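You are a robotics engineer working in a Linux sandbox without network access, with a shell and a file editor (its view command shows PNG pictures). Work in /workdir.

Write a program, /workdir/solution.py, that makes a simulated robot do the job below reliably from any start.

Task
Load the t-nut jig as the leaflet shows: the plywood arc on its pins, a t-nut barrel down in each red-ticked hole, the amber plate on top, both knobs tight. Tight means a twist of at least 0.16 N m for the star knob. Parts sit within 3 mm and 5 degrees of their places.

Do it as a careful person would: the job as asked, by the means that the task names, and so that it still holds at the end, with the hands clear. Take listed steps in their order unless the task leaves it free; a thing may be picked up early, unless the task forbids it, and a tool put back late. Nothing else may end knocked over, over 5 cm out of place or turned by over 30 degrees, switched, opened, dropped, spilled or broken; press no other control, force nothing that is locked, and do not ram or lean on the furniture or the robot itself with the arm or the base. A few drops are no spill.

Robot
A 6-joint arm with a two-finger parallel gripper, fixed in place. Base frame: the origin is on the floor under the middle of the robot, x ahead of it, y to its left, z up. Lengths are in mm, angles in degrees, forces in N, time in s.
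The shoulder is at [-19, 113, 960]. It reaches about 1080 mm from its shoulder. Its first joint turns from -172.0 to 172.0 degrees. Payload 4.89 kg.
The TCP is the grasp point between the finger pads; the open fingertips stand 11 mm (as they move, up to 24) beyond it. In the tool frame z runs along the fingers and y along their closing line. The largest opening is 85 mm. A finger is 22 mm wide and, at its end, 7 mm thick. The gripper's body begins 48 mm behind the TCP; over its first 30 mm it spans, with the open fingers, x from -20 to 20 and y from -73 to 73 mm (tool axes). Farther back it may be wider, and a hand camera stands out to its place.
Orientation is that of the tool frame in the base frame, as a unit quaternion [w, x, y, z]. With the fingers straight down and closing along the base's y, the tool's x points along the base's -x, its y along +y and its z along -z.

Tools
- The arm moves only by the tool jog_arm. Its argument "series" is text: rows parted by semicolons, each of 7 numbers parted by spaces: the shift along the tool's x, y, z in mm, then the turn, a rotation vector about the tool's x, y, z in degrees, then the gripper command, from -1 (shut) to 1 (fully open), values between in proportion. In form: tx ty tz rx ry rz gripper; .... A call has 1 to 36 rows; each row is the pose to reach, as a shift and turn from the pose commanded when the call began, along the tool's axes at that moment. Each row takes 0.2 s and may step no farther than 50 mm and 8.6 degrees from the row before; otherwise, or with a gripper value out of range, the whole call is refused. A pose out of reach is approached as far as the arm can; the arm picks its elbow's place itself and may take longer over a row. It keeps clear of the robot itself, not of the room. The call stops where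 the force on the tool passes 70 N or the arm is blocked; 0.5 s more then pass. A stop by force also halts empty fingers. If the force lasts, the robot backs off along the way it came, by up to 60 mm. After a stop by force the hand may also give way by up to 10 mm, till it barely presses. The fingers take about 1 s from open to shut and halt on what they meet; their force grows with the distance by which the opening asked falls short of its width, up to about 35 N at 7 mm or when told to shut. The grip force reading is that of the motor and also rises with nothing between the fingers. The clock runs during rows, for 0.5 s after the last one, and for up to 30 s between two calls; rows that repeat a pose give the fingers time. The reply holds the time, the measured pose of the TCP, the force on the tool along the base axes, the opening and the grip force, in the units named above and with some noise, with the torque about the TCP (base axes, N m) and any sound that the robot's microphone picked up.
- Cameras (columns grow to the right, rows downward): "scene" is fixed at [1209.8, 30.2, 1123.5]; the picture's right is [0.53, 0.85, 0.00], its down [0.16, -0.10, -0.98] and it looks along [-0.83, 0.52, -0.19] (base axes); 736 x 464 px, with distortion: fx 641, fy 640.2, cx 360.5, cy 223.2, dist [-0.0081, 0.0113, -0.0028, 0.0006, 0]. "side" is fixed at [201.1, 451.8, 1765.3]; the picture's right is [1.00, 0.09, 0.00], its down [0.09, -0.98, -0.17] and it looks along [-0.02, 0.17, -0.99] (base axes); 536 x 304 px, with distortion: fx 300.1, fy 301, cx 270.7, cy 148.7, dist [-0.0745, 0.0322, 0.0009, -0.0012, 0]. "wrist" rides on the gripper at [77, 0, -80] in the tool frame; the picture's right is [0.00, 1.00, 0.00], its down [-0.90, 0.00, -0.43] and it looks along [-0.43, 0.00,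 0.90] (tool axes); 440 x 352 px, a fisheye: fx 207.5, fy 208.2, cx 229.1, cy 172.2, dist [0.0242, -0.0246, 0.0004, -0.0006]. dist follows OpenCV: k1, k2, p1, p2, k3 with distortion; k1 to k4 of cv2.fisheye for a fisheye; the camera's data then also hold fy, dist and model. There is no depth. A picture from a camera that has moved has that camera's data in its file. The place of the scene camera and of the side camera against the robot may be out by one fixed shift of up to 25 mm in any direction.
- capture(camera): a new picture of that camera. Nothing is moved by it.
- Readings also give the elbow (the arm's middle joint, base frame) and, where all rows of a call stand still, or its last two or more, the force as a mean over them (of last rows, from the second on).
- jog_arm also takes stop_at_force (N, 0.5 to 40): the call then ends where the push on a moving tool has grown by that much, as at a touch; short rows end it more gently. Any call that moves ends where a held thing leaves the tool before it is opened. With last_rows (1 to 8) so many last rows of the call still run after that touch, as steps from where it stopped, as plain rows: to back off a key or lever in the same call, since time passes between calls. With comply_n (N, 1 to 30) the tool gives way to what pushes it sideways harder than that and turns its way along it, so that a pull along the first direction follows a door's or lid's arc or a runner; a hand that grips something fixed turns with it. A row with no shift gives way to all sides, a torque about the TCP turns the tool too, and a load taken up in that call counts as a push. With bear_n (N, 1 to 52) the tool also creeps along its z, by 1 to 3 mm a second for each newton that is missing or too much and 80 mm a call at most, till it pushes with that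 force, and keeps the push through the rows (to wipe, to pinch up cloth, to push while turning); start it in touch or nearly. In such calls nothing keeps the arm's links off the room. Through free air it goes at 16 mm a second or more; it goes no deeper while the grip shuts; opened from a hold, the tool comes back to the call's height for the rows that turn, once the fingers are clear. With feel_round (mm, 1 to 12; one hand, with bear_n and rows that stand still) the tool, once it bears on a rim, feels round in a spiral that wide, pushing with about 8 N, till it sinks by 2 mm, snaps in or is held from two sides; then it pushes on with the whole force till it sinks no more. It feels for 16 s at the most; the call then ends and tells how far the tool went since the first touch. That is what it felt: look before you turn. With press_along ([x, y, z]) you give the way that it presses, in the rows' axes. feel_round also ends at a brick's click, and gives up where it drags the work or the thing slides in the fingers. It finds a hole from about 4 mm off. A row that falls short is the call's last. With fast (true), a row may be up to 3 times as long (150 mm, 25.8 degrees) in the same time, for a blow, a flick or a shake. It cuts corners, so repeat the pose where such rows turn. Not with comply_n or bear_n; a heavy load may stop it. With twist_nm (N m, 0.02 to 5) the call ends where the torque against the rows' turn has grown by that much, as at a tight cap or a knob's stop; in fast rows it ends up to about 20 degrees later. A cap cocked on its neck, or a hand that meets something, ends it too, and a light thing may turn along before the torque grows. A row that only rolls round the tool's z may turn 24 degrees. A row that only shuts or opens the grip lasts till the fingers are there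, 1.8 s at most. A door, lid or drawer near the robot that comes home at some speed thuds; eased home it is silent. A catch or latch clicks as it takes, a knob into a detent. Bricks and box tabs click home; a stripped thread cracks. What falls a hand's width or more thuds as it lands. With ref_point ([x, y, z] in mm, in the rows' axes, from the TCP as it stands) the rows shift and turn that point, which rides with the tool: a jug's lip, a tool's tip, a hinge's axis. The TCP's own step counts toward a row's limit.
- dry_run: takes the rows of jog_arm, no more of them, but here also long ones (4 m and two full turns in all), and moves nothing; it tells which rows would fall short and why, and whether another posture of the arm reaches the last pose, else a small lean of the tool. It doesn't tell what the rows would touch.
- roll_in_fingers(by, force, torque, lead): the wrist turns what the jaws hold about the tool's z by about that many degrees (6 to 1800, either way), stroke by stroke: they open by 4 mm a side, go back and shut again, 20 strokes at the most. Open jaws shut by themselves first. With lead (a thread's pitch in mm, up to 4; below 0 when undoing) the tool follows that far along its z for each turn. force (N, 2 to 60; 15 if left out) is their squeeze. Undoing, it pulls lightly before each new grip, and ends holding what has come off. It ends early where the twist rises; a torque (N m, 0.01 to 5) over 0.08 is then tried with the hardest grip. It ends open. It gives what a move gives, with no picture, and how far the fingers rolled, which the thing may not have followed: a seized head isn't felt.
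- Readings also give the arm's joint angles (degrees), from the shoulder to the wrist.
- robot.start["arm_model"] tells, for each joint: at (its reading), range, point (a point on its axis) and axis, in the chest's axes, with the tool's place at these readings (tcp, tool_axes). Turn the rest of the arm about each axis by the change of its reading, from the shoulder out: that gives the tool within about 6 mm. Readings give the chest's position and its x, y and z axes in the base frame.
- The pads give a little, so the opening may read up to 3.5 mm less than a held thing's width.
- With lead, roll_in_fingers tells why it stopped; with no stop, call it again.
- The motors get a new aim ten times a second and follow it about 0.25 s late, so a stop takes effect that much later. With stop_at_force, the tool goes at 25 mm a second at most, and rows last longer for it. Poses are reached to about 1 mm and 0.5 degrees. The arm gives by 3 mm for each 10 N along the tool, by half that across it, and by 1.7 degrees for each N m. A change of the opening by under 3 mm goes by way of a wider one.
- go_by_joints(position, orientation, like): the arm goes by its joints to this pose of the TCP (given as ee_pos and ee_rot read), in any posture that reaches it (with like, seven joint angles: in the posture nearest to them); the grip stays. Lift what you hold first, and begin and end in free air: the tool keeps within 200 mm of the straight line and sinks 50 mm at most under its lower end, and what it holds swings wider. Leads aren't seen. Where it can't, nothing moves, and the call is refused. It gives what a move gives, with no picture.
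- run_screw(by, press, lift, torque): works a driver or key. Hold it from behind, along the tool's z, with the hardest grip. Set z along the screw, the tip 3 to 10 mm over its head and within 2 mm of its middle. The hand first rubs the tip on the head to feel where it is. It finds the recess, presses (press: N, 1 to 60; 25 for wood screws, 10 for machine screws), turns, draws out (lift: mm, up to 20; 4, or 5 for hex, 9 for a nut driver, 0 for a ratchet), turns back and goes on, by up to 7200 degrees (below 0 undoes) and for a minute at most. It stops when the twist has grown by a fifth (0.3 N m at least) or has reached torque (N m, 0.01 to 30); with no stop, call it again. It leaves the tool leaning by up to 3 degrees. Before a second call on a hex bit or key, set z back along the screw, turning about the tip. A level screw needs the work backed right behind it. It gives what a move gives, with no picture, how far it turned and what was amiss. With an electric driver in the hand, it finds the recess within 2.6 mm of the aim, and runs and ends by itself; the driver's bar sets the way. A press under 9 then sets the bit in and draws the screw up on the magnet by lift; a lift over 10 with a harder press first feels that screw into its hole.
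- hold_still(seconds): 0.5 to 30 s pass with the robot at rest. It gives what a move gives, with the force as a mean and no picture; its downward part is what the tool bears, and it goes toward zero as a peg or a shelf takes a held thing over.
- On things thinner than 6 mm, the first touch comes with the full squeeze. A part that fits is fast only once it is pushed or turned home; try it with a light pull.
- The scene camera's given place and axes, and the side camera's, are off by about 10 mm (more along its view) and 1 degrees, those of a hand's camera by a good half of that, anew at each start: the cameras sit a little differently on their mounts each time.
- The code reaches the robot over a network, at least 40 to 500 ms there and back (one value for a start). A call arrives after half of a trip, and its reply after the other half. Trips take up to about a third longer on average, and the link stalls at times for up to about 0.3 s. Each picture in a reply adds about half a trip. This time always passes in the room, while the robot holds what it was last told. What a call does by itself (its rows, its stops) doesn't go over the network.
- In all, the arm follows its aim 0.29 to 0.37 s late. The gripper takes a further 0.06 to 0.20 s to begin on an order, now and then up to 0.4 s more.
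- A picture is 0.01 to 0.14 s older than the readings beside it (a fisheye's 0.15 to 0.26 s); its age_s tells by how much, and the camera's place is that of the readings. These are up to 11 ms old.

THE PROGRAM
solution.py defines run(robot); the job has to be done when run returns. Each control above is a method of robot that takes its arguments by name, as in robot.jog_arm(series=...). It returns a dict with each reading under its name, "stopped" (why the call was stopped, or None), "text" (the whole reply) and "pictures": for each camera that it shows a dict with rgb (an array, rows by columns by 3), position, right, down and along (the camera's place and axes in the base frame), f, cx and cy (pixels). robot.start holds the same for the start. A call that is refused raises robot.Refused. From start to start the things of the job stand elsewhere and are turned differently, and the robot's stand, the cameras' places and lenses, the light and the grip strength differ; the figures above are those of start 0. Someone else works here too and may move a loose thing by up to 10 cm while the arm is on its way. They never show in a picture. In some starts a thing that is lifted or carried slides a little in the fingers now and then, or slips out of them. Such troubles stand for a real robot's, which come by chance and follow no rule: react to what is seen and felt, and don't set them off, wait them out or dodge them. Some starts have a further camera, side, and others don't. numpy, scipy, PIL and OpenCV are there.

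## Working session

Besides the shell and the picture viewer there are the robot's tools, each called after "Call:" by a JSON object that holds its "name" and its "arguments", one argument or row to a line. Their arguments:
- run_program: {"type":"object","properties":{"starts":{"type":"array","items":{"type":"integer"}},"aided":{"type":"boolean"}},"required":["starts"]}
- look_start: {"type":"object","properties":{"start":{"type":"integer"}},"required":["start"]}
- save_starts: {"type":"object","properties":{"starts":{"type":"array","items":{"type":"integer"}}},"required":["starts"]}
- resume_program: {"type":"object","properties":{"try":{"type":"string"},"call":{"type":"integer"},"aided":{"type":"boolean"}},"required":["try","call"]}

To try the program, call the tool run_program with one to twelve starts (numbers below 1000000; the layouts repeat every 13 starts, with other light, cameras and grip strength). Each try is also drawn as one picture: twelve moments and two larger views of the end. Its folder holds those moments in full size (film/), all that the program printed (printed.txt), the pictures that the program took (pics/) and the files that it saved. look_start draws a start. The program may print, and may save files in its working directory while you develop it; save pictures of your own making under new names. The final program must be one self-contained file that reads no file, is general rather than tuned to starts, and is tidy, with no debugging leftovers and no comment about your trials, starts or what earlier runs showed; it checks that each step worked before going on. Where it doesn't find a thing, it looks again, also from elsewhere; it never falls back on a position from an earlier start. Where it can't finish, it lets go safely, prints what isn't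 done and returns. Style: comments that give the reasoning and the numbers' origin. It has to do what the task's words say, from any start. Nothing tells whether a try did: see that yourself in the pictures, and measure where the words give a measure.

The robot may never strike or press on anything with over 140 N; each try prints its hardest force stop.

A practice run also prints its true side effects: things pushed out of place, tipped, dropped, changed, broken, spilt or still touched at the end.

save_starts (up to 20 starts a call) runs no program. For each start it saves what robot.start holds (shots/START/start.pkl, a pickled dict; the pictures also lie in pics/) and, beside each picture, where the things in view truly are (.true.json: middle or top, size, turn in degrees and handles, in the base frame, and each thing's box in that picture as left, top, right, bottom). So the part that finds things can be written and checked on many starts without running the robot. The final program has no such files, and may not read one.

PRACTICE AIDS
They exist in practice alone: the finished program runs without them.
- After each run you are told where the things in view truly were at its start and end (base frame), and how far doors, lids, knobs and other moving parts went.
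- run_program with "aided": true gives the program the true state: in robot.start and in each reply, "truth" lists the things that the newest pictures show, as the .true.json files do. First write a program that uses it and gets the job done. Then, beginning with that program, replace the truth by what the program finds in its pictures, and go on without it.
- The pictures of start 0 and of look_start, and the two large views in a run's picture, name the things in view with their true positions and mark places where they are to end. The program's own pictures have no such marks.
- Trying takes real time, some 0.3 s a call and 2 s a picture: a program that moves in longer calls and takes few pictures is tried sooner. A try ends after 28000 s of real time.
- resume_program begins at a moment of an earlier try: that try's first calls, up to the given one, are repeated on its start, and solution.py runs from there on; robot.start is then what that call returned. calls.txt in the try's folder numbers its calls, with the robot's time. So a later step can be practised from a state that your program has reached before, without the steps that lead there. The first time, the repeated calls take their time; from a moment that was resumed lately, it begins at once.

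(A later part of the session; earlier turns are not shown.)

```bash
cd /workdir; cat parts/55_things.py parts/60_space.py parts/70_scout.py
```

```text
# ------------------------------------------------------------------------------------------------ the parts

def slab_points(outline, top):
    """Points on a slab: 5 mm apart on its top and 2.5 mm along its rims."""
    low, high = outline.min(axis=0), outline.max(axis=0)
    grid = Grid(Pose([0, 0, 0]), (low[0], high[0]), (low[1], high[1]), 5.0)
    inside = grid.points(top)[ndimage.binary_erosion(grid.mask(outline))]
    sides = zip(outline, np.roll(outline, 1, axis=0))
    rim = np.vstack([np.linspace(a, b, int(apart(a, b) / 2.5) + 1, endpoint=False) for a, b in sides])
    return np.vstack([inside, rim, rim + top * UP])


def rings(*sizes):
    return np.vstack([circle(radius, int(2.5 * radius), z) for radius, z in sizes])


def upright_lean(axis):
    """The hand's lean at which a held part stands upright; `axis` is the part's z in the tool frame."""
    return float(np.degrees(np.arctan2(axis[0], -axis[2])))


class Part:
    """A part of the kit, and the pose at which it was last seen. Each kind has
    number  how many the kit holds;
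    shape   points on it;
    sights  the points to aim the camera at, one for each picture;
    span    what the fingers read across it;
    entry   how far above its seat it first meets the pins, the hole or the studs;
    turns   the turns about its z that leave it the same;
    leans   by how many degrees it may lean as it goes into its seat, for the sake of reach;
    noise   by how many mm a fit from one side may be out;
    least_share  how much of its contour fits, at the least, where it really is."""

    def __init__(self, pose):
        self.pose, self.ground = pose, pose.origin[2]
        self.seated, self.sure = False, False

    @property
    def points(self):
        return self.pose(self.shape)

    @property
    def middle(self):
        return self.pose((self.shape.min(axis=0) + self.shape.max(axis=0)) / 2)

    @property
    def width(self):
        """What the fingers read on it, where they take it as it lies."""
        return self.span

    @property
    def tilt(self):
        return float(np.degrees(np.arccos(np.clip(self.pose.axes[2, 2], -1, 1))))

    def pinch(self, point, axes, depth, aside=0.0):
        """The tool pose that has this point of the part between the pads, `depth` mm from the fingertips."""
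        return Pose(self.pose(point) - axes @ [aside, 0, finger_reach(self.width) - depth], axes)

    def difference(self, a, b):
        points = np.vstack([self.sights, np.zeros(3)])
        return float(np.linalg.norm(a(points) - b(points), axis=1).max())

    def at(self, seat):
        turned = (seat.nudged([0, 0, 0, 0, 0, yaw]) for yaw in self.turns)
        return min(self.difference(self.pose, pose) for pose in turned) < self.noise + 1.5

    def strayed(self, views, pose, slack):
        """The pose that the pictures show near this one, and by how many mm it differs; (None, inf) if they show none."""
        found, share = self.fit(views, pose, slack, (4.0, 2.0, 1.3))
        return (found, self.difference(found, pose)) if share > self.least_share else (None, np.inf)


class Slab(Part):
    leans = (0,)

    @property
    def top(self):
        return self.pose(self.outline + self.shape[:, 2].max() * UP)

    def locate(self, views, uneven):
        """Measures the part near its pose. Returns whether it is there. On uneven ground it may lie aslant, as high as
        the studs' tops."""
        flat = level(at_height(self.pose.origin, self.ground), self.pose.yaw)
        fits = [self.fit(views, self.pose, FREE, (16.0, 10.0, 6.0, 3.0, 1.5))]
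        if uneven and fits[0][1] < 0.85:
            starts = [flat.nudged([0, 0, z, roll, 0, 0]) for z in range(0, 61, 15) for roll in (-25, 0, 25)]
            fits += [self.fit(views, start, FREE, (10.0, 6.0, 3.0, 1.5)) for start in starts]
        self.pose, self.score = max(fits, key=lambda fit: fit[1])
        self.sure = self.tilt < 2.5 and self.pose.origin[2] < self.ground + 2.5
        if self.sure:
            flat = level(at_height(self.pose.origin, self.ground), self.pose.yaw)
            self.pose, self.score = self.fit(views, flat, FLAT, (3.0, 1.5))
        return self.score > self.least_share

    def grasps(self):
        """Across the part, as (penalty, tool pose, opening); the fingertips end 2 to 3 mm over its underside."""
        for (penalty, point, yaw), margin, shallow in itertools.product(self.holds(), (13, 7), (0, 3)):
            tool = self.pinch(point, self.pose.axes @ hand_pose(yaw), self.depth - shallow)
            yield penalty + (13 - margin) / 3 + 2 * shallow, tool, self.width + margin


class Arc(Slab):
    name, number, span, depth, entry, turns, noise, least_share = 'plywood arc', 1, 62.0, 5.0, 12.0, [0], 0.6, 0.6
    outline = arc_outline()
    shape, sights = slab_points(outline, ARC_THICK), [(x, 5, ARC_THICK) for x in (-50, 50, 50, -50)]
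    fit = staticmethod(fit_arc)

    @staticmethod
    def holds():
        """The flat pads bridge the hollow side, which puts their middle 1.5 mm inside the arc's."""
        for angle, flip in itertools.product(range(-30, 31, 5), (0, 180)):
            yield abs(angle) / 8, ARC_CENTRE + (np.mean(ARC_RADII) - 1.5) * unit(90 - angle) + ARC_THICK / 2 * UP, flip - angle


class Plate(Slab):
    name, number, span, depth, entry, turns, noise, least_share = 'amber plate', 1, 58.0, 3.0, 18.5, [0, 180], 2.5, 0.4
    outline = rectangle(PLATE_SIZE)
    shape, sights = slab_points(outline, PLATE_THICK), [(x, 0, PLATE_THICK) for x in (-90, 90, 90, -90)]
    fit = staticmethod(fit_plate)

    @staticmethod
    def holds():
        """Best is 30 mm toward the camera's side: from there the camera sees the plate's end."""
        for along, flip in itertools.product(range(-60, 81, 10), (0, 180)):
            yield abs(along - 30) / 20, along * unit(flip) + PLATE_THICK / 2 * UP, flip


class Round(Part):
    """A head on a stem. Besides upright, it can rest at other `tilts`. Pictures of it score at least `least_score`,
    and two that score `sure_score` leave no doubt that it is upright."""

    turns, leans = range(0, 360, 15), (0, 2, 4)

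    @property
    def width(self):
        return self.stem_width if self.tilt > 160 else self.span

    def locate(self, views, uneven):
        """Measures the part near its pose on some surface. Returns whether it is there."""
        place = at_height(self.middle, self.ground)
        self.pose, self.score = fit_resting(views, self.shape, self.tilts, self.scores, place, uneven)
        if self.tilt < 8:
            self.pose = self.fit(views, level(self.pose.origin, 0), (2, 2, 3 if uneven else 0.2, 0.1, 0.1, 20), (2.0, 1.2))[0]
        self.sure = self.tilt < 8 and self.score > self.sure_score and abs(self.pose.origin[2] - self.ground) < 2
        return self.score > self.least_score

    def strayed(self, views, pose, slack):
        if pose.axes[2, 2] > 0.95:
            return super().strayed(views, pose, slack)
        shifts = np.vstack([circle(radius, 12) for radius in (0.5, 1.0, 2.0, 3.0)])
        scores = self.scores(views, pose, shifts) * (1 - np.linalg.norm(shifts, axis=1) / 40)
        shift = shifts[scores.argmax()]
        return (Pose(pose.origin + shift, pose.axes), np.linalg.norm(shift)) if scores.max() > 0.7 * self.least_score else (None, np.inf)

    def grasps(self):
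        """As (penalty, tool pose, opening). A leaning hand reaches farther, and a change of lean rights a part; either
        way the part must then be set down and taken again."""
        holds = self.stem_holds() if self.tilt > 160 else self.head_holds()
        for (penalty, tool), margin in itertools.product(holds, (12, 7, 4)):
            yield penalty + (12 - margin) / 3, tool, self.width + margin

    def head_holds(self):
        """Across the head, from a lean that leaves room for the change that rights the part."""
        axis = self.pose.axes[:, 2]
        yaws = heading(axis) + np.array([0, 180]) if self.tilt > 8 else range(0, 360, 15)
        for yaw, lean in itertools.product(yaws, range(-40, 41, 10)):
            axes = hand_pose(yaw, lean)
            needed = upright_lean(axes.T @ axis)
            penalty = 7 * (abs(needed) > 8) + (abs(needed) + abs(lean)) / 20 + abs(needed - np.clip(needed, *LEANS)) / 3
            for aside, shallow in itertools.product((0, -4, 4), (0, 2)):
                yield penalty + abs(aside) / 2 + 2 * shallow, self.pinch(self.head, axes, self.depth - shallow, aside)

    def stem_holds(self):
        """A part that stands on its head is taken by the last 6 mm of its stem, which are clear of a nut's prongs, with
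        the pads' lower corner. From a lean of 60 degrees or more, the hand can then stand it on its rim."""
        for yaw, lean in itertools.product(range(0, 360, 15), (65, 60, 30, 0)):
            tool = self.pinch((0, 0, 6), hand_pose(yaw, lean), 0.0, -11.0 * np.sign(lean))
            yield (65 - lean) / 3, Pose(tool.origin + unit(yaw), tool.axes)


class Knob(Round):
    name, number, entry, noise, least_share = 'star knob', 2, 0.0, 1.25, 0.4
    head, span, stem_width, depth = (0, 0, KNOB_HEIGHT - 6.5), 2 * KNOB_RADIUS, 2 * HUB_RADIUS, 6.0
    shape = rings((KNOB_RADIUS, KNOB_HEIGHT), (11, KNOB_HEIGHT), (5, KNOB_HEIGHT), (KNOB_RADIUS, KNOB_HEIGHT / 2), (HUB_RADIUS, 0))
    sights, tilts, least_score, sure_score = [(0, 0, KNOB_HEIGHT - 6.5)] * 2, (0, 54, 90, 180), 30, 55
    fit, scores = staticmethod(fit_knob), staticmethod(knob_scores)


class Nut(Round):
    name, number, entry, noise, least_share = 't-nut', 6, 6.7, 2.0, 0.3
    head, span, stem_width, depth = (0, 0, NUT_HEIGHT - FLANGE_THICK / 2), 2 * FLANGE_RADIUS, 2 * BARREL_RADIUS, 4.5
    shape = rings((FLANGE_RADIUS, NUT_HEIGHT), (FLANGE_RADIUS, NUT_HEIGHT - FLANGE_THICK), (5, NUT_HEIGHT), (BARREL_RADIUS, 0))
    sights, tilts, least_score, sure_score = [(0, 0, NUT_HEIGHT - 4)] * 2, (0, 63, 180), 14, 35
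    fit, scores = staticmethod(fit_flange), staticmethod(nut_scores)


# ------------------------------------------------------------------------------------------------ keeping clear

def raised(pose, height):
    return Pose(pose.origin + height * UP, pose.axes)


def backed(tool, distance):
    """A tool pose drawn back from a grasp: upward, but in the plane of the pads."""
    return Pose(tool.origin + distance * directions(UP - tool.axes[:, 1] * tool.axes[2, 1]), tool.axes)


def underside(tool, boxes):
    """The height of the lowest corner of these boxes."""
    return (tool(np.mean(boxes, axis=2))[:, 2] - np.ptp(boxes, axis=2) / 2 @ np.abs(tool.axes[2])).min()


class Space:
    """What the hand must keep clear of, as points on it, and the ways that do."""

    def __init__(self, arm, jig):
        self.arm, self.floor = arm, jig.origin[2]
        posts = [top - k * UP + circle(4, 6) for top in np.vstack([PINS, STUDS]) for k in np.arange(0, top[2] - BASE_TOP, 6)]
        self.fixed = jig(np.vstack([slab_points(rectangle(BASE_SIZE), BASE_TOP)] + posts))
        self.others = np.zeros((0, 3))      # the things that are no part of the job
        self.parts = []                     # loose or seated, but not in the hand
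        self.load = None                    # what the hand holds, as a box in the tool frame

    def known(self, kind, seated=None):
        return [part for part in self.parts if isinstance(part, kind) and seated in (None, part.seated)]

    def points(self, but=None):
        return np.vstack([self.fixed, self.others] + [part.points for part in self.parts if part is not but])

    def room(self, points, tool, opening, load=None):
        """The smallest gap between the hand and these points or the bench, in mm, up to 20.

        The bench's height is known far better than any outline, so 2 mm over it count like 5 mm beside something."""
        boxes = np.array(hand_boxes(opening) + HAND_REAR + ([] if load is None else [load]), float)
        middles, halves = boxes.mean(axis=2), np.ptp(boxes, axis=2) / 2
        lowest = underside(tool, boxes)
        local = tool.local(points[points[:, 2] > lowest - 20])
        local = local[np.all((local > boxes[..., 0].min(axis=0) - 20) & (local < boxes[..., 1].max(axis=0) + 20), axis=1)]
        gaps = np.abs(local[:, None] - middles) - halves
        distances = np.linalg.norm(np.maximum(gaps, 0), axis=2) + np.minimum(gaps.max(axis=2), 0)
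        return min(distances.min(initial=20.0), 4 * (lowest - self.floor) - 3)

    def reaches(self, points, tool):
        """Whether the arm has a posture for this pose that keeps its wrist joints (about 70 mm round) clear."""
        joints = self.arm.posture(tool)
        if joints is None:
            return False
        wrist = self.arm.chain(joints)[2][4:6]
        wrist = np.vstack([wrist, tool([0, 0, -WRIST_BEHIND])])
        return wrist[:, 2].min() > self.floor + 80 and np.linalg.norm(points[:, None] - wrist, axis=2).min() > 80

    def choose(self, options, but=None, least=0.7, wanted=5.0, rises=(0, 10, 20, HOVER)):
        """The best of (penalty, tool pose, opening) options that the hand can come straight down to.

        Each mm of room that an option lacks adds 2 to its penalty. Turning the camera from the robot's side, toward
        the wrist's stop and the leaflets, adds up to 1."""
        points, best = self.points(but), (np.inf, None, None)
        options = [(penalty + abs(wrap(heading(tool.axes[:, 1]) - 90 - heading(tool.origin))) / 180, tool, opening)
                   for penalty, tool, opening in options]
        for penalty, tool, opening in sorted(options, key=lambda option: option[0]):
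            if penalty >= best[0]:
                break
            needed = max(least, wanted - (best[0] - penalty) / 2)
            rooms = (self.room(points, backed(tool, rise), opening) for rise in rises)
            rooms = list(itertools.takewhile(lambda room: room > needed, rooms))
            if len(rooms) == len(rises) and self.reaches(points, tool) and self.arm.posture(backed(tool, rises[-1])) is not None:
                best = (penalty + 2 * max(0.0, wanted - min(rooms)), tool, opening)
        if best[1] is None:
            raise Trouble('the hand has no room or no reach there')
        return best[1:]

    def travel(self, goal, opening=None):
        """Takes the hand to a pose: up, across and down, no higher than keeps it and its load 9 mm clear.
        Near the end of its reach, the arm can only rise by drawing in."""
        arm, points, width = self.arm, self.points(), min(self.arm.width, 85.0)
        ends = (Pose(arm.aim, arm.aim_axes), goal)
        widths = [width, max(width, opening or width), opening or width]
        spares = [min(9.0, self.room(points, end, widths[k], self.load) - 1) for end, k in zip(ends, (0, 2))]
        rises = sorted(itertools.product((0, 15, 35, 60, 100, 170), repeat=2), key=sum)
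        for heights, inward in itertools.product(rises, (0, 50, 130)):
            pulls = [np.clip(apart(end.origin, arm.chest) - 850, 0, inward * (height > 0)) for end, height in zip(ends, heights)]
            stops = [Pose(end.origin + height * UP - pull * unit(heading(end.origin)), end.axes) for end, height, pull in zip(ends, heights, pulls)]
            if (any(pulls) or not inward) and self.passable(points, stops + [goal], widths, [spares[0], 9.0, spares[1]]):
                break
        else:
            raise Trouble('the hand has no clear way there')
        if heights[0]:
            arm.move(stops[0].origin, stops[0].axes, 25.0)
        arm.move(stops[1].origin, stops[1].axes, 40.0, opening)
        if heights[1]:
            arm.move(goal.origin, goal.axes, 25.0)

    def passable(self, points, stops, widths, spares):
        arm = self.arm
        since = (arm.aim, arm.aim_axes, arm.joints)
        for stop, width, spare in zip(stops, widths, spares):
            way = arm.path(stop.origin, stop.axes, 15.0, since)
            if way is None or any(self.room(points, Pose(*pose), width, self.load) < spare for pose in way[0]):
                return False
            since = (stop.origin, stop.axes, way[1])
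        return True


# ------------------------------------------------------------------------------------------------ finding the parts

class Scout:
    """Looks for the parts and keeps the space's list of them true."""

    def __init__(self, eye, jig, space):
        self.eye, self.jig, self.space = eye, jig, space
        self.base = jig(rectangle(BASE_SIZE) + BASE_TOP * UP)
        self.board = None           # the wooden board beside the jig; like the base, as the outline of its top
        self.grid = None            # the survey's raster,
        self.open_bench = None      # and its cells on which a part can lie
        self.empty = []             # places that looked like a part from afar, but not from near

    def look_at(self, target, views, distance):
        """A close picture of a place, about 26 degrees off the vertical and from another side than the views so far."""
        sights, options = [directions(view.camera.origin - target) for view in views], []
        for yaw, lean, aside in itertools.product(range(0, 360, 20), range(-30, 31, 15), (0, 45)):
            axes = hand_pose(yaw, lean)
            tool = Pose(target - axes @ [aside, 0, distance], axes)
            sight = directions(tool(CAMERA) - target)
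            slant, *others = np.degrees(np.arccos(np.clip(np.array([UP] + sights) @ sight, -1, 1)))
            effort = np.linalg.norm(rotvec(self.eye.arm.axes.T @ axes)) / 200 + abs(lean) / 30
            options.append((sum(max(0, 35 - angle) for angle in others) / 10 + abs(slant - 26) / 10 + effort, tool, 85.0))
        self.space.travel(*self.space.choose(options, least=12, wanted=12, rises=(0,)))
        return self.eye.look()

    def look_over(self, part, distance=75.0):
        views = []
        for sight in part.sights:
            views.append(self.look_at(part.pose(sight), views, distance))
        return views

    def measure(self, part, uneven=False):
        """Measures a loose part from near, and in doubt from nearer still. One that is not there is struck off."""
        try:
            # A slab that lies on the jig may be 60 mm higher than the survey has it.
            views = self.look_over(part, 125.0 if uneven and isinstance(part, Slab) else 75.0)
            found = part.locate(views, uneven)
            if not part.sure and (found or isinstance(part, Round)):
                for sight in itertools.islice(itertools.cycle(part.sights), 3):
                    views.append(self.look_at(part.pose(sight), views, 55.0))
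                found = part.locate(views, uneven)
        except Trouble as trouble:
            print('What may be the %s cannot be looked at: %s.' % (part.name, trouble))
            found = False
        if not found:
            self.space.parts.remove(part)
        return found

    def overview(self):
        """Takes the hand up over the jig."""
        self.space.travel(Pose(self.jig((0, -120, 200)), hand_pose(self.jig.yaw - 90, -8)), 85.0)

    def take_stock(self):
        """Forgets the loose parts, surveys the bench and measures them anew. Returns whether the kit is complete."""
        jig, space = self.jig, self.space
        self.overview()
        stands = [(-270, -240), (-270, 0), (-60, 0), (-60, -240), (150, -240), (150, 0), (350, 0), (350, -240)]
        survey = Survey([self.eye.look_from(jig((x, y, 270)), hand_pose(jig.yaw - 90, -8)) for x, y in stands], jig)
        space.parts = space.known(Part, seated=True)
        self.find_slabs(survey)
        self.find_small_parts(survey)
        return all(len(space.known(kind)) == kind.number for kind in (Arc, Nut, Plate, Knob))

    def find_slabs(self, survey):
        space, first = self.space, self.board is None
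        heights = [10] if first else [10, 30, 50]       # after a mishap, a slab may lie on the jig
        if not space.known(Arc):
            space.parts.append(Arc(survey.arc(heights)))
        if not space.known(Plate):
            woods = [self.base, space.known(Arc)[0].top]
            space.parts.append(Plate(survey.plate(heights, woods, woods if first else [self.board])))
        if first:
            self.map_others(survey, [self.base] + [slab.top for slab in space.known(Slab)])
        for slab in space.known(Slab, seated=False):
            self.measure(slab, uneven=not first)

    def map_others(self, survey, taken):
        """Enters the things that are no part of the job."""
        grid, board = survey.grid, survey.board(taken)
        self.grid, self.board = grid, board(rectangle(BOARD_SIZE) + BOARD_TOP * UP)
        heights = survey.other_heights(taken + [self.board])
        tops = grid.points(heights)[::3, ::3][heights[::3, ::3] > 0]
        self.space.others = np.vstack([tops, board(slab_points(rectangle(BOARD_SIZE), BOARD_TOP))])
        self.open_bench = survey.on_bench & ~grown(heights > 0, 5) & (grid.x < 480)     # beyond lies another job's kit

    def find_small_parts(self, survey):
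        space, grid, allowed = self.space, self.grid, self.open_bench.copy()
        ground = survey.ground([self.base, self.board] + [slab.top for slab in space.known(Slab)])
        for steel in self.jig(np.vstack([SCREWS, PINS])):
            allowed &= ~grid.mask(steel + circle(7.0))
        for kind, search in ((Knob, survey.knobs), (Nut, survey.nuts)):
            for part in space.known(Round):
                allowed &= ~grid.mask(part.middle + circle(part.span / 2 + (2 if part.seated else 10)))
            places = [place for place, _ in search(allowed, ground)]
            ranks = [rank + 3 * sum(apart(place, other) < 10 for other in self.empty) for rank, place in enumerate(places)]
            for index in np.argsort(ranks)[:kind.number - len(space.known(kind)) + 5]:
                if len(space.known(kind)) < kind.number:
                    near = ground[grid.mask(places[index] + circle(kind.span / 2 + 4))]
                    part = kind(level(places[index] + np.median(near) * UP, 0))
                    space.parts.append(part)
                    if not self.measure(part, uneven=near.max() > 0):
                        self.empty.append(places[index])

    def clearance(self, part, above):
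        """A function that tells how far points are, seen from above, from whatever else stands higher than `above`
        and from the bench's edge; below zero inside."""
        grid, points = self.grid, self.space.points(but=part)
        taken = np.zeros(grid.x.shape, bool)
        cells = np.round(grid.cells(points[points[:, 2] > above])).astype(int)
        taken[tuple(np.clip(cells[:, ::-1], 0, np.array(taken.shape) - 1).T)] = True
        free = self.open_bench & grown(~grown(taken, 3), 3)
        gaps = grid.cell * (ndimage.distance_transform_edt(free) - ndimage.distance_transform_edt(~free)).astype(np.float32)
        return lambda places: pick(gaps, grid.cells(places))
```

```bash
cd /workdir; cat parts/80_hand.py parts/90_job.py; cat dev/trace.py dev/drop.py dev/brief.sh dev/base.py
```

```text
# ------------------------------------------------------------------------------------------------ handling the parts

def leaned(pose, degrees):
    """A pose with its top tipped toward the robot; a hand that leans so reaches 4 mm farther for each degree."""
    return Pose(pose.origin, from_rotvec(degrees * np.cross(unit(heading(pose.origin)), UP)) @ pose.axes)


class Hand:
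    """Takes parts, sets them down and puts them into their seats."""

    def __init__(self, arm, scout):
        self.arm, self.scout, self.eye, self.space = arm, scout, scout.eye, scout.space
        self.part, self.held = None, None       # the part in the fingers, and its pose in the tool frame
        self.tried = []                         # the tool poses of all grasps so far

    def hold(self, part, held):
        self.part, self.held = part, held
        self.space.load = None if part is None else np.array([held(part.shape).min(axis=0), held(part.shape).max(axis=0)]).T

    def confirm(self, part):
        """Makes sure that a part still lies where it was measured; someone else may have moved it."""
        if part.strayed([self.eye.look()], part.pose, LYING)[1] > part.noise + 1.5:
            self.scout.empty.append(part.middle)
            raise Trouble('the %s is not where it was measured' % part.name)

    def plan(self, part, least=0.7):
        """The best grasp of a part. One that was tried at the same place before has failed, so others come first."""
        tried = [tool for tool in self.tried if apart(tool.origin, part.middle) < 100]

        def repeats(tool):
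            return sum(np.linalg.norm(tool.origin - other.origin) < 2 and abs(tool.axes[:, 1] @ other.axes[:, 1]) > 0.99 for other in tried)

        options = [(penalty + 8 * repeats(tool), tool, opening) for penalty, tool, opening in part.grasps() if repeats(tool) < 2]
        return self.space.choose(options, but=part, least=least)

    def grasp(self, part, tool, opening):
        arm = self.arm
        self.space.travel(backed(tool, HOVER), opening)
        self.confirm(part)
        self.tried.append(tool)
        pads = np.array([0, 0, finger_reach(part.width) - 4])
        if arm.ease(tool(pads) - arm.axes @ pads, step=3.0, stop_at_force=6):
            raise Trouble('the fingers met something beside the %s' % part.name)
        self.confirm(part)
        # The closing pads centre the part between them and square it to themselves.
        planned, (x, _, z) = tool.inverse().times(part.pose), arm.tool.local(part.pose.origin)
        if abs(arm.grip(0) - part.width) > 4:
            raise Trouble('the fingers did not close on the %s' % part.name)
        self.space.parts.remove(part)
        self.hold(part, Pose([x, planned.origin[1], z], planned.axes))

    def lift(self):
        above = backed(self.arm.tool, HOVER)
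        if self.arm.posture(above, bend=5.0) is not None:
            self.arm.ease(above.origin, step=5.0)

    def release(self, opening):
        """Opens the fingers and draws them up. The part is entered as it was let go."""
        part = self.part
        part.pose = self.arm.tool.times(self.held)
        self.arm.grip(opening)
        self.hold(None, None)
        self.space.parts.append(part)
        self.lift()
        return part

    def fetch(self, kind):
        """Ends with a part of this kind upright in an upright hand."""
        space = self.space

        def order(part):        # what lies on the jig is in the way, and goes first
            return 10 * part.tilt + apart(part.middle, self.arm.chest) - 3000 * (part.points[:, 2].min() > space.floor + 6)

        for _ in range(8):
            loose = sorted(space.known(kind, seated=False), key=order)
            if not loose:
                raise Trouble('no %s was found' % kind.name)
            for part in loose:
                with contextlib.suppress(Trouble):
                    grasp = self.plan(part)
                    break
            else:
                self.shove(loose[0])
                continue
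            self.grasp(part, *grasp)
            self.lift()
            if abs(upright_lean(self.held.axes[:, 2])) < 5:
                return
            self.set_down()
            self.find_again(part, space.floor)
        raise Trouble('the %s does not come upright' % kind.name)

    def find_again(self, part, ground):
        """Measures a part that the hand has just left, and that may have settled or toppled."""
        place = part.pose.origin if isinstance(part, Slab) else part.middle
        part.pose, part.ground = level(at_height(place, ground), part.pose.yaw), ground
        if not self.scout.measure(part, uneven=isinstance(part, Slab) or ground > self.space.floor + 2):
            raise Trouble('the %s did not stay where it was left' % part.name)

    def shove(self, part):
        """Pushes a part that lies too close to something with the shut fingers, just as far as makes room to take it."""
        arm, space, start = self.arm, self.space, part.pose
        low = max(part.points[:, 2].min(), space.floor)
        clearance, options = self.scout.clearance(part, low + 3), []
        needed = min(clearance(part.points).min(), 3.0) - 2.0
        for bearing in start.yaw + np.arange(0, 360, 90 if isinstance(part, Slab) else 30):
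            frame, ahead = level(at_height(part.middle, low + 3 + finger_reach(0)), bearing), unit(bearing)
            local = frame.local(part.points)
            rear = local[np.abs(local[:, 1]) < 11, 0].min()
            # The pair of fingers is 15 mm thick and 22 mm wide; its wide side pushes straighter.
            pushers = [(2 * (half > 8), Pose(frame([rear - half - 4, 0, 0]), hand_pose(bearing + yaw)), 0.0)
                       for yaw, half in ((90, 7.5), (-90, 7.5), (0, 11.0), (180, 11.0))]
            with contextlib.suppress(Trouble):
                tool, _ = space.choose(pushers, least=1.5)
                for distance in range(15, 151, 15):
                    end = Pose(tool.origin + (distance + 4) * ahead, tool.axes)
                    part.pose = Pose(start.origin + distance * ahead, start.axes)
                    if clearance(part.points).min() < needed:
                        break
                    space.choose([(0, end, 0.0)], but=part, least=1.5)
                    with contextlib.suppress(Trouble):
                        self.plan(part, least=4.5)
                        options.append((distance, tool, end, part.pose))
                        break
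            part.pose = start
        if not options:
            raise Trouble('the fingers find no room at the %s' % part.name)
        _, tool, end, goal = min(options, key=lambda option: option[0])
        space.travel(raised(tool, HOVER), 0.0)
        self.confirm(part)
        if arm.ease(tool.origin, step=3.0, stop_at_force=6) or arm.ease(end.origin, step=4.0, stop_at_force=12):
            raise Trouble('the %s does not slide' % part.name)
        arm.ease(arm.tcp + 3 * directions(tool.origin - end.origin))
        self.lift()
        part.pose = goal
        self.find_again(part, part.ground)

    def landing_lean(self):
        """The lean that brings the held part nearest to upright while it still meets the bench 2 mm before the hand.
        A part that is let go any higher swings down between the opening pads."""
        points, boxes = self.held(self.part.shape), hand_boxes(self.part.width) + HAND_REAR
        for lean in np.linspace(np.clip(upright_lean(self.held.axes[:, 2]), *LEANS), 0, 30):
            hand = Pose([0, 0, 0], hand_pose(0, lean))
            if hand(points)[:, 2].min() < underside(hand, boxes) - 2:
                break
        return lean

    def set_down(self):
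        """Stands the held part on a free spot in easy reach, as upright as the hand's lean allows."""
        arm, space, part, grid = self.arm, self.space, self.part, self.scout.grid
        spots = grid.points()[::16, ::16][grid.x[::16, ::16] < 360]
        spots = spots[np.linalg.norm((spots - arm.chest)[:, :2], axis=1) < 900]
        lean, clearance, options = self.landing_lean(), self.scout.clearance(None, space.floor), []
        for yaw in self.scout.jig.yaw + np.arange(0, 360, 30):
            hand = Pose([0, 0, 0], hand_pose(yaw, lean))
            points = hand(self.held(part.shape))
            lowest = min(points[:, 2].min(), underside(hand, hand_boxes(part.width)) - 2)
            tcps = spots - at_height(points.mean(axis=0), lowest)
            options += [(apart(tcp, arm.tcp) / 200 + max(0, 50 - room) / 5, Pose(tcp, hand.axes), part.span + 10)
                        for tcp, room in zip(tcps, clearance(tcps[:, None] + points[::5]).min(axis=1)) if room > 6]
        tool, opening = space.choose(options, least=4)
        space.travel(raised(tool, HOVER))
        if not arm.ease(tool.origin + 4 * UP, step=3.0, stop_at_force=6):
            arm.ease(tool.origin - 2 * UP, step=1.0, stop_at_force=3)
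        self.release(opening)

    def over(self, part, held, seat):
        """The tool pose and the opening that suit a part in its seat best."""
        seats = [(lean, leaned(seat, lean).nudged([0, 0, 0, 0, 0, yaw])) for lean in part.leans for yaw in part.turns]
        return self.space.choose([(2 * lean + penalty, pose.times(held.inverse()), part.width + margin)
                                  for lean, pose in seats for penalty, margin in ((0, 10), (1.5, 6))], but=part)

    def present(self, seat, tolerance):
        """Brings the held part over its seat and checks how it sits in the fingers: it may have slid.
        Returns the opening to let go with."""
        arm, part = self.arm, self.part
        for _ in range(3):
            tool, opening = self.over(part, self.held, seat)
            self.space.travel(raised(tool, part.entry + 20))
            found, shift = part.strayed([self.eye.look()], arm.tool.times(self.held), HELD)
            if shift < tolerance:
                return opening
            if found is None or isinstance(part, Knob):     # a knob must be on the wrist's axis to be turned
                break
            self.hold(part, arm.tool.inverse().times(found))
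        raise Trouble('the %s has slid in the fingers' % part.name)

    def insert(self, seat):
        """Lowers the held part into its seat. Where it lands on a rim instead, it is tried again a little to the side,
        and a smaller shift in the fingers is believed. Returns the opening to let go with."""
        arm, part = self.arm, self.part
        for tolerance, offsets in ((2, np.zeros((2, 3))), (1, circle(0.8, 6)), (1, circle(1.6, 10))):
            opening = self.present(seat, tolerance * part.noise)
            for place in seat.origin + offsets:
                arm.ease(place + (part.entry + 2.5) * UP - arm.axes @ self.held.origin, step=3.0, stop_at_force=10)
                arm.ease(place - 2.5 * UP - arm.axes @ self.held.origin, step=1.0, comply_n=2, stop_at_force=6)
                if arm.tool(self.held.origin)[2] < seat.origin[2] + 2.5:
                    return opening
                arm.ease(arm.tcp + 2.5 * UP)
            self.lift()
        raise Trouble('the %s does not go into its seat' % part.name)

    def tighten(self):
        """Runs the held knob down its stud (5.6 turns of 1.25 mm) till it takes 0.3 N m, about twice what is asked."""
        arm = self.arm
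        for _ in range(5):
            stopped = arm.read(arm.robot.roll_in_fingers(by=1800, force=20, torque=0.3, lead=1.25))['stopped']
            arm.aim, arm.aim_axes, arm.opening = arm.tcp, arm.axes, arm.width
            if stopped and 'rose to the torque' in stopped:
                return
        raise Trouble('the knob does not get tight')

    def put(self, kind, seat):
        """Puts a part of this kind into its seat, unless a mishap has left one there, and returns it."""
        loose = self.space.known(kind, seated=False)
        if kind is not Knob:
            for part in loose:
                if part.at(seat):
                    return part
            self.fetch(kind)
            return self.release(self.insert(seat))
        # A knob on the stud may have taken the thread, so it is never pulled at.
        started = [knob for knob in loose if any(knob.at(raised(seat, height)) for height in (0, 3.5, THREAD))]
        if started:
            knob = started[0]
            nominal = knob.pinch(knob.head, hand_pose(knob.pose.yaw), knob.depth).inverse().times(knob.pose)
            self.grasp(knob, *self.over(knob, nominal, Pose(at_height(seat.origin, knob.pose.origin[2]))))
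        else:
            self.fetch(Knob)
            self.insert(raised(seat, THREAD))
        self.tighten()
        return self.release(self.arm.opening)

    def free(self):
        """After a trouble: sets down what the fingers still hold, and draws them clear."""
        arm = self.arm
        arm.rest()
        if self.part and arm.width > self.part.width - 4 and arm.opening == 0:
            self.lift()
            self.set_down()
        else:
            self.hold(None, None)
            arm.grip(min(arm.width + 8, 85.0))
            self.lift()


# ------------------------------------------------------------------------------------------------ the job

class Job:
    def __init__(self, arm):
        eye = Eye(arm)
        self.jig = eye.find_jig()
        self.space = Space(arm, self.jig)
        self.scout = Scout(eye, self.jig, self.space)
        self.hand = Hand(arm, self.scout)
        self.mapped = False     # whether all loose parts lie where the space has them, as far as is known

    @staticmethod
    def sits(part, views):
        """Whether the pictures show a part in its seat."""
        return part.strayed(views, part.pose, SEATED)[1] < part.noise + 1.5

    def load(self, kind, seat):
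        """Puts a part of this kind into its seat and checks it there. After a trouble, the bench is surveyed anew."""
        for _ in range(8):
            try:
                if not self.mapped:
                    self.hand.free()
                    self.mapped = self.scout.take_stock()
                part = self.hand.put(kind, seat)
                part.pose = seat
                if not self.sits(part, self.scout.look_over(part) if kind is not Nut else [self.scout.eye.look()]):
                    raise Trouble('the %s does not sit right' % kind.name)
                part.seated = True
                return part
            except Trouble as trouble:
                print('Looking again: %s.' % trouble)
                self.mapped = False
        raise Trouble('the %s could not be loaded' % kind.name)

    def load_nuts(self, arc):
        """Fills the ticked holes, and looks at all nuts once more before the plate covers them."""
        holes = ticked_holes(self.scout.look_over(arc), arc.pose)
        if len(holes) != Nut.number:
            holes = ticked_holes(self.scout.look_over(arc, 55.0), arc.pose)
        if not holes:
            raise Trouble('the arc shows no red ticks')
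        seats = [Pose(arc.pose(hole - Nut.entry * UP), self.jig.axes) for hole in holes]
        for _ in range(3):
            for seat in seats:
                if not any(nut.at(seat) for nut in self.space.known(Nut, seated=True)):
                    self.load(Nut, seat)
            views = self.scout.look_over(arc)
            strays = [nut for nut in self.space.known(Nut, seated=True) if not self.sits(nut, views)]
            if not strays:
                return
            for nut in strays:
                nut.seated = self.mapped = False
        raise Trouble('the t-nuts do not stay in their holes')

    def work(self):
        jig = self.jig
        self.load_nuts(self.load(Arc, Pose(jig(BASE_TOP * UP), jig.axes)))
        flanges = BASE_TOP + ARC_THICK + NUT_HEIGHT - Nut.entry
        self.load(Plate, Pose(jig(at_height(STUDS.mean(axis=0), flanges)), jig.axes))
        for stud in STUDS:
            self.load(Knob, Pose(jig(at_height(stud, flanges + PLATE_THICK)), jig.axes))

    def missing(self):
        counts = [(kind.number - len(self.space.known(kind, seated=True)), kind.name) for kind in (Arc, Nut, Plate, Knob)]
        return ', '.join('%d x %s' % count for count in counts if count[0] > 0)


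def run(robot):
    try:
        job = Job(Arm(robot))
    except Trouble as trouble:
        print('Nothing is loaded: %s.' % trouble)
        return
    try:
        job.work()
    except Trouble as trouble:
        print('Not finished: %s. Still to be loaded: %s.' % (trouble, job.missing()))
        with contextlib.suppress(Trouble):
            job.hand.free()
    with contextlib.suppress(Trouble):
        job.scout.overview()


# ---- dev only: records pictures, truth and a trace
import pickle, time, traceback
np.set_printoptions(suppress=True,linewidth=170,precision=2)
TAG=[]; T0=time.time(); STATE={}; TR=open('trace.txt','w'); SPY=[]; NP=[0]
def tr(*a): print(' '*len(TAG),*a,file=TR,flush=True)
class Spy:
    def __init__(s,robot): s._r=robot; s.last=robot.start; s.truth=robot.start.get('truth'); s.n=0; SPY.append(s)
    def __getattr__(s,k):
        f=getattr(s._r,k)
        if not callable(f) or k=='Refused': return f
        def g(**kw):
            r=f(**kw); s.n+=1
            if k=='capture':
                s.truth=r.get('truth'); pic=r['pictures'][kw['camera']]
                e=dict(tag='/'.join(TAG),call=s.n,pos=s.last['ee_pos'],rot=s.last['ee_rot'],w=s.last['gripper_width'],pic=pic,truth=s.truth,cam=kw['camera'],state=dict(STATE))
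                with open('log.pkls','ab') as fh: pickle.dump(e,fh)
                tr('#%d pic %d'%(s.n,NP[0])); NP[0]+=1
            elif 'ee_pos' in r:
                s.last=r
                if k!='hold_still':
                    w,x,y,z=r['ee_rot']; R=Rotation.from_quat([x,y,z,w]).as_matrix(); o={a:b for a,b in kw.items() if a!='series'}
                    tr('#%d %s t%.0f'%(s.n,k[:4],r['t']),np.array(r['ee_pos']),'yaw %.2f lean %.2f side %.2f w %.1f'%(heading(R[:,1])+90,np.degrees(np.arctan2(R[2,0],-R[2,2])),np.degrees(np.arcsin(R[2,1])),r['gripper_width']),'F',np.array(r['contact_force']),'rows',kw.get('series','').count(';')+1,o or '',(r['stopped'] or '')[:110],r.get('sounds') or r.get('sound') or '')
                if r.get('stopped') and 'as was asked' not in r['stopped'] or 'sound' in r['text'].lower(): tr('TEXT',r['text'][:300].replace('\n',' | '),'...',r['text'][-300:].replace('\n',' | '))
            return r
        return g
def desc(v):
    if isinstance(v,Part): return '%s@%s/%d%s'%(type(v).__name__,v.middle,v.tilt,' s%.2f'%v.score if hasattr(v,'score') else '')
    if isinstance(v,Pose): return 'P(%s rv%s)'%(v.origin,rotvec(v.axes))
    if isinstance(v,type): return v.__name__
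    if isinstance(v,(list,tuple)): return '['+' '.join(desc(x) for x in v[:3])+']'
    if isinstance(v,View): return 'V'
    if isinstance(v,float): return '%.2f'%v
    return str(v)[:60]
def true_of(part,place):
    T=[t for t in SPY[0].truth or [] if {'Arc':'plywood arc','Plate':'amber','Knob':'star knob','Nut':'long t-nut'}[type(part).__name__] in t['name']]
    if not T: return ''
    t=min(T,key=lambda t:np.linalg.norm(place-t['centre'])); return 'TRUE %s yaw %s tilt %s'%(t['centre'],t['yaw'],t['tilt'])
def watch(cls,name,quiet=False):
    f=getattr(cls,name)
    def g(self,*a,**k):
        t=time.time()
        if isinstance(self,Scout): STATE.update(mount=self.eye.mount,jig=(self.jig.origin,self.jig.yaw))
        if not quiet: tr('>',name,' '.join(desc(x) for x in a))
        TAG.append(name)
        try: r=f(self,*a,**k)
        except Trouble as e: TAG.pop(); tr('<!',name,e); raise
        TAG.pop()
        extra=''
        if name=='strayed': extra='of %s rel %s %s'%(desc(a[1]),desc(a[1].inverse().times(r[0])) if r[0] else '',true_of(self,a[1].origin))
        if name=='locate': extra=desc(self)+' yaw %.1f '%self.pose.yaw+true_of(self,self.middle)
        if r is not None or time.time()-t>20: tr('<',name,desc(r),extra,'%.0fs'%(time.time()-t))
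        return r
    setattr(cls,name,g)
for c in (Job,Hand,Scout):
    for n in dir(c):
        if n[0]!='_' and n not in ('hold','look_at','look_over','work','lift','sits','missing','clearance','landing_lean','over','plan','find_slabs','find_small_parts') and callable(getattr(c,n)): watch(c,n)
watch(Hand,'over',True); watch(Eye,'find_jig')
for c in (Part,Slab,Round):
    for n in ('strayed','locate'):
        if n in c.__dict__ and (c,n)!=(Part,'strayed') : watch(c,n,True)
Slab.strayed=Part.strayed; watch(Slab,'strayed',True)
for n in ('knobs','nuts'):
    def wrapf(f,n=n):
        def g(self,*a):
            r=f(self,*a); tr('CAND',n,' '.join('(%.0f,%.0f)%.2f'%(p[0],p[1],s) for p,s in r)); return r
        return g
    setattr(Survey,n,wrapf(getattr(Survey,n)))
_trace=trace
def trace(*a):
    r=_trace(*a); tr('   share %.2f'%r[1]) if 'strayed' in TAG and a[2] is not knob_contour else None; return r
_run=run
def run(robot):
    try: _run(Spy(robot))
    except Exception: tr(traceback.format_exc()); print(traceback.format_exc()[-900:])
    print('real %.0f sim %.0f pics %d'%(time.time()-T0,SPY[0].last['t'],NP[0]))

# ---- dev only: opens the fingers in mid-carry, to practise the recoveries
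BUDGET={'Arc':1,'Nut':2,'Plate':1,'Knob':1}; HANDS=[]; RNG=[]
_hi=Hand.__init__
def _init(self,*a): _hi(self,*a); HANDS.append(self); RNG.append(np.random.default_rng(int(abs(self.eye.mount[0])*1e6)))
Hand.__init__=_init
_jog=Arm.jog
def _dropjog(self,poses,**o):
    h=HANDS[0] if HANDS else None
    if h and h.part and 'present' in TAG and not o and len(poses)>=4:
        k=type(h.part).__name__; rng=RNG[0]
        if BUDGET[k]>0 and rng.random()<(0.35 if k=='Nut' else 0.7):
            BUDGET[k]-=1; n=len(poses); j=int(min(n-1,n*rng.random()**0.6))
            rows=[np.r_[self.aim_axes.T@(t-self.aim),rotvec(self.aim_axes.T@a),-1 if i<j else min(1,(h.part.width+14)/42.5-1)] for i,(t,a) in enumerate(poses)]
            tr('DROP',k,j,n)
            self.read(self.robot.jog_arm(series='; '.join(' '.join('%.3f'%v for v in r) for r in rows+rows[-1:]*2)))
            r=self.read(self.robot.jog_arm(series='0 0 0 0 0 0 -1; 0 0 0 0 0 0 -1')); r['stopped']='stopped in row 1: dev drop; x'; return r
    return _jog(self,poses,**o)
Arm.jog=_dropjog
#!/bin/sh
# brief.sh run : the trace without moves and routine lines
grep -v "^ *#" runs/$1/trace.txt | grep -v "share\|> confirm\|> release\|> measure\|< measure\|find_again\|> present\|< present\|< over\|> insert\|< insert\|> overview\|> fetch\|> put\|< put\|> free\|TEXT\|locate True Knob.*/0 s[5-9].*tilt 0\|<! put\|<! fetch" | sed 's/^ *//; s/ rv\[[^]]*\]//g; s/  */ /g' | cut -c1-${2:-170}
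import pickle,sys,glob,os,time
sys.path.insert(0,'/workdir/dev'); from mont import mont
src=''.join(open(f).read() for f in sorted(glob.glob('/workdir/parts/*.py'))); exec(compile(src,'parts','exec'))
np.set_printoptions(suppress=True,linewidth=170,precision=2)
def load(d):
    out=[]
    with open(d+'/log.pkls','rb') as f:
        while True:
            try: out.append(pickle.load(f))
            except EOFError: return out
def view_of(e,mount=None):
    if mount is None: mount=e['state'].get('mount',np.zeros(6))
    v=View(e['pic'],mount); w,x,y,z=e['rot']; v.tool=Pose(e['pos'],Rotation.from_quat([x,y,z,w]).as_matrix())
    for box in hand_boxes(min(e['w'],85)): v.hide(v.tool(corners(box)),2)
    return v
def srgb(c): return np.clip(np.exp(c)-8,0,255).astype(np.uint8)[...,::-1].copy()
class Fake:
    def __init__(s,n): s.start=pickle.load(open(f'/workdir/shots/{n}/start.pkl','rb'))
```

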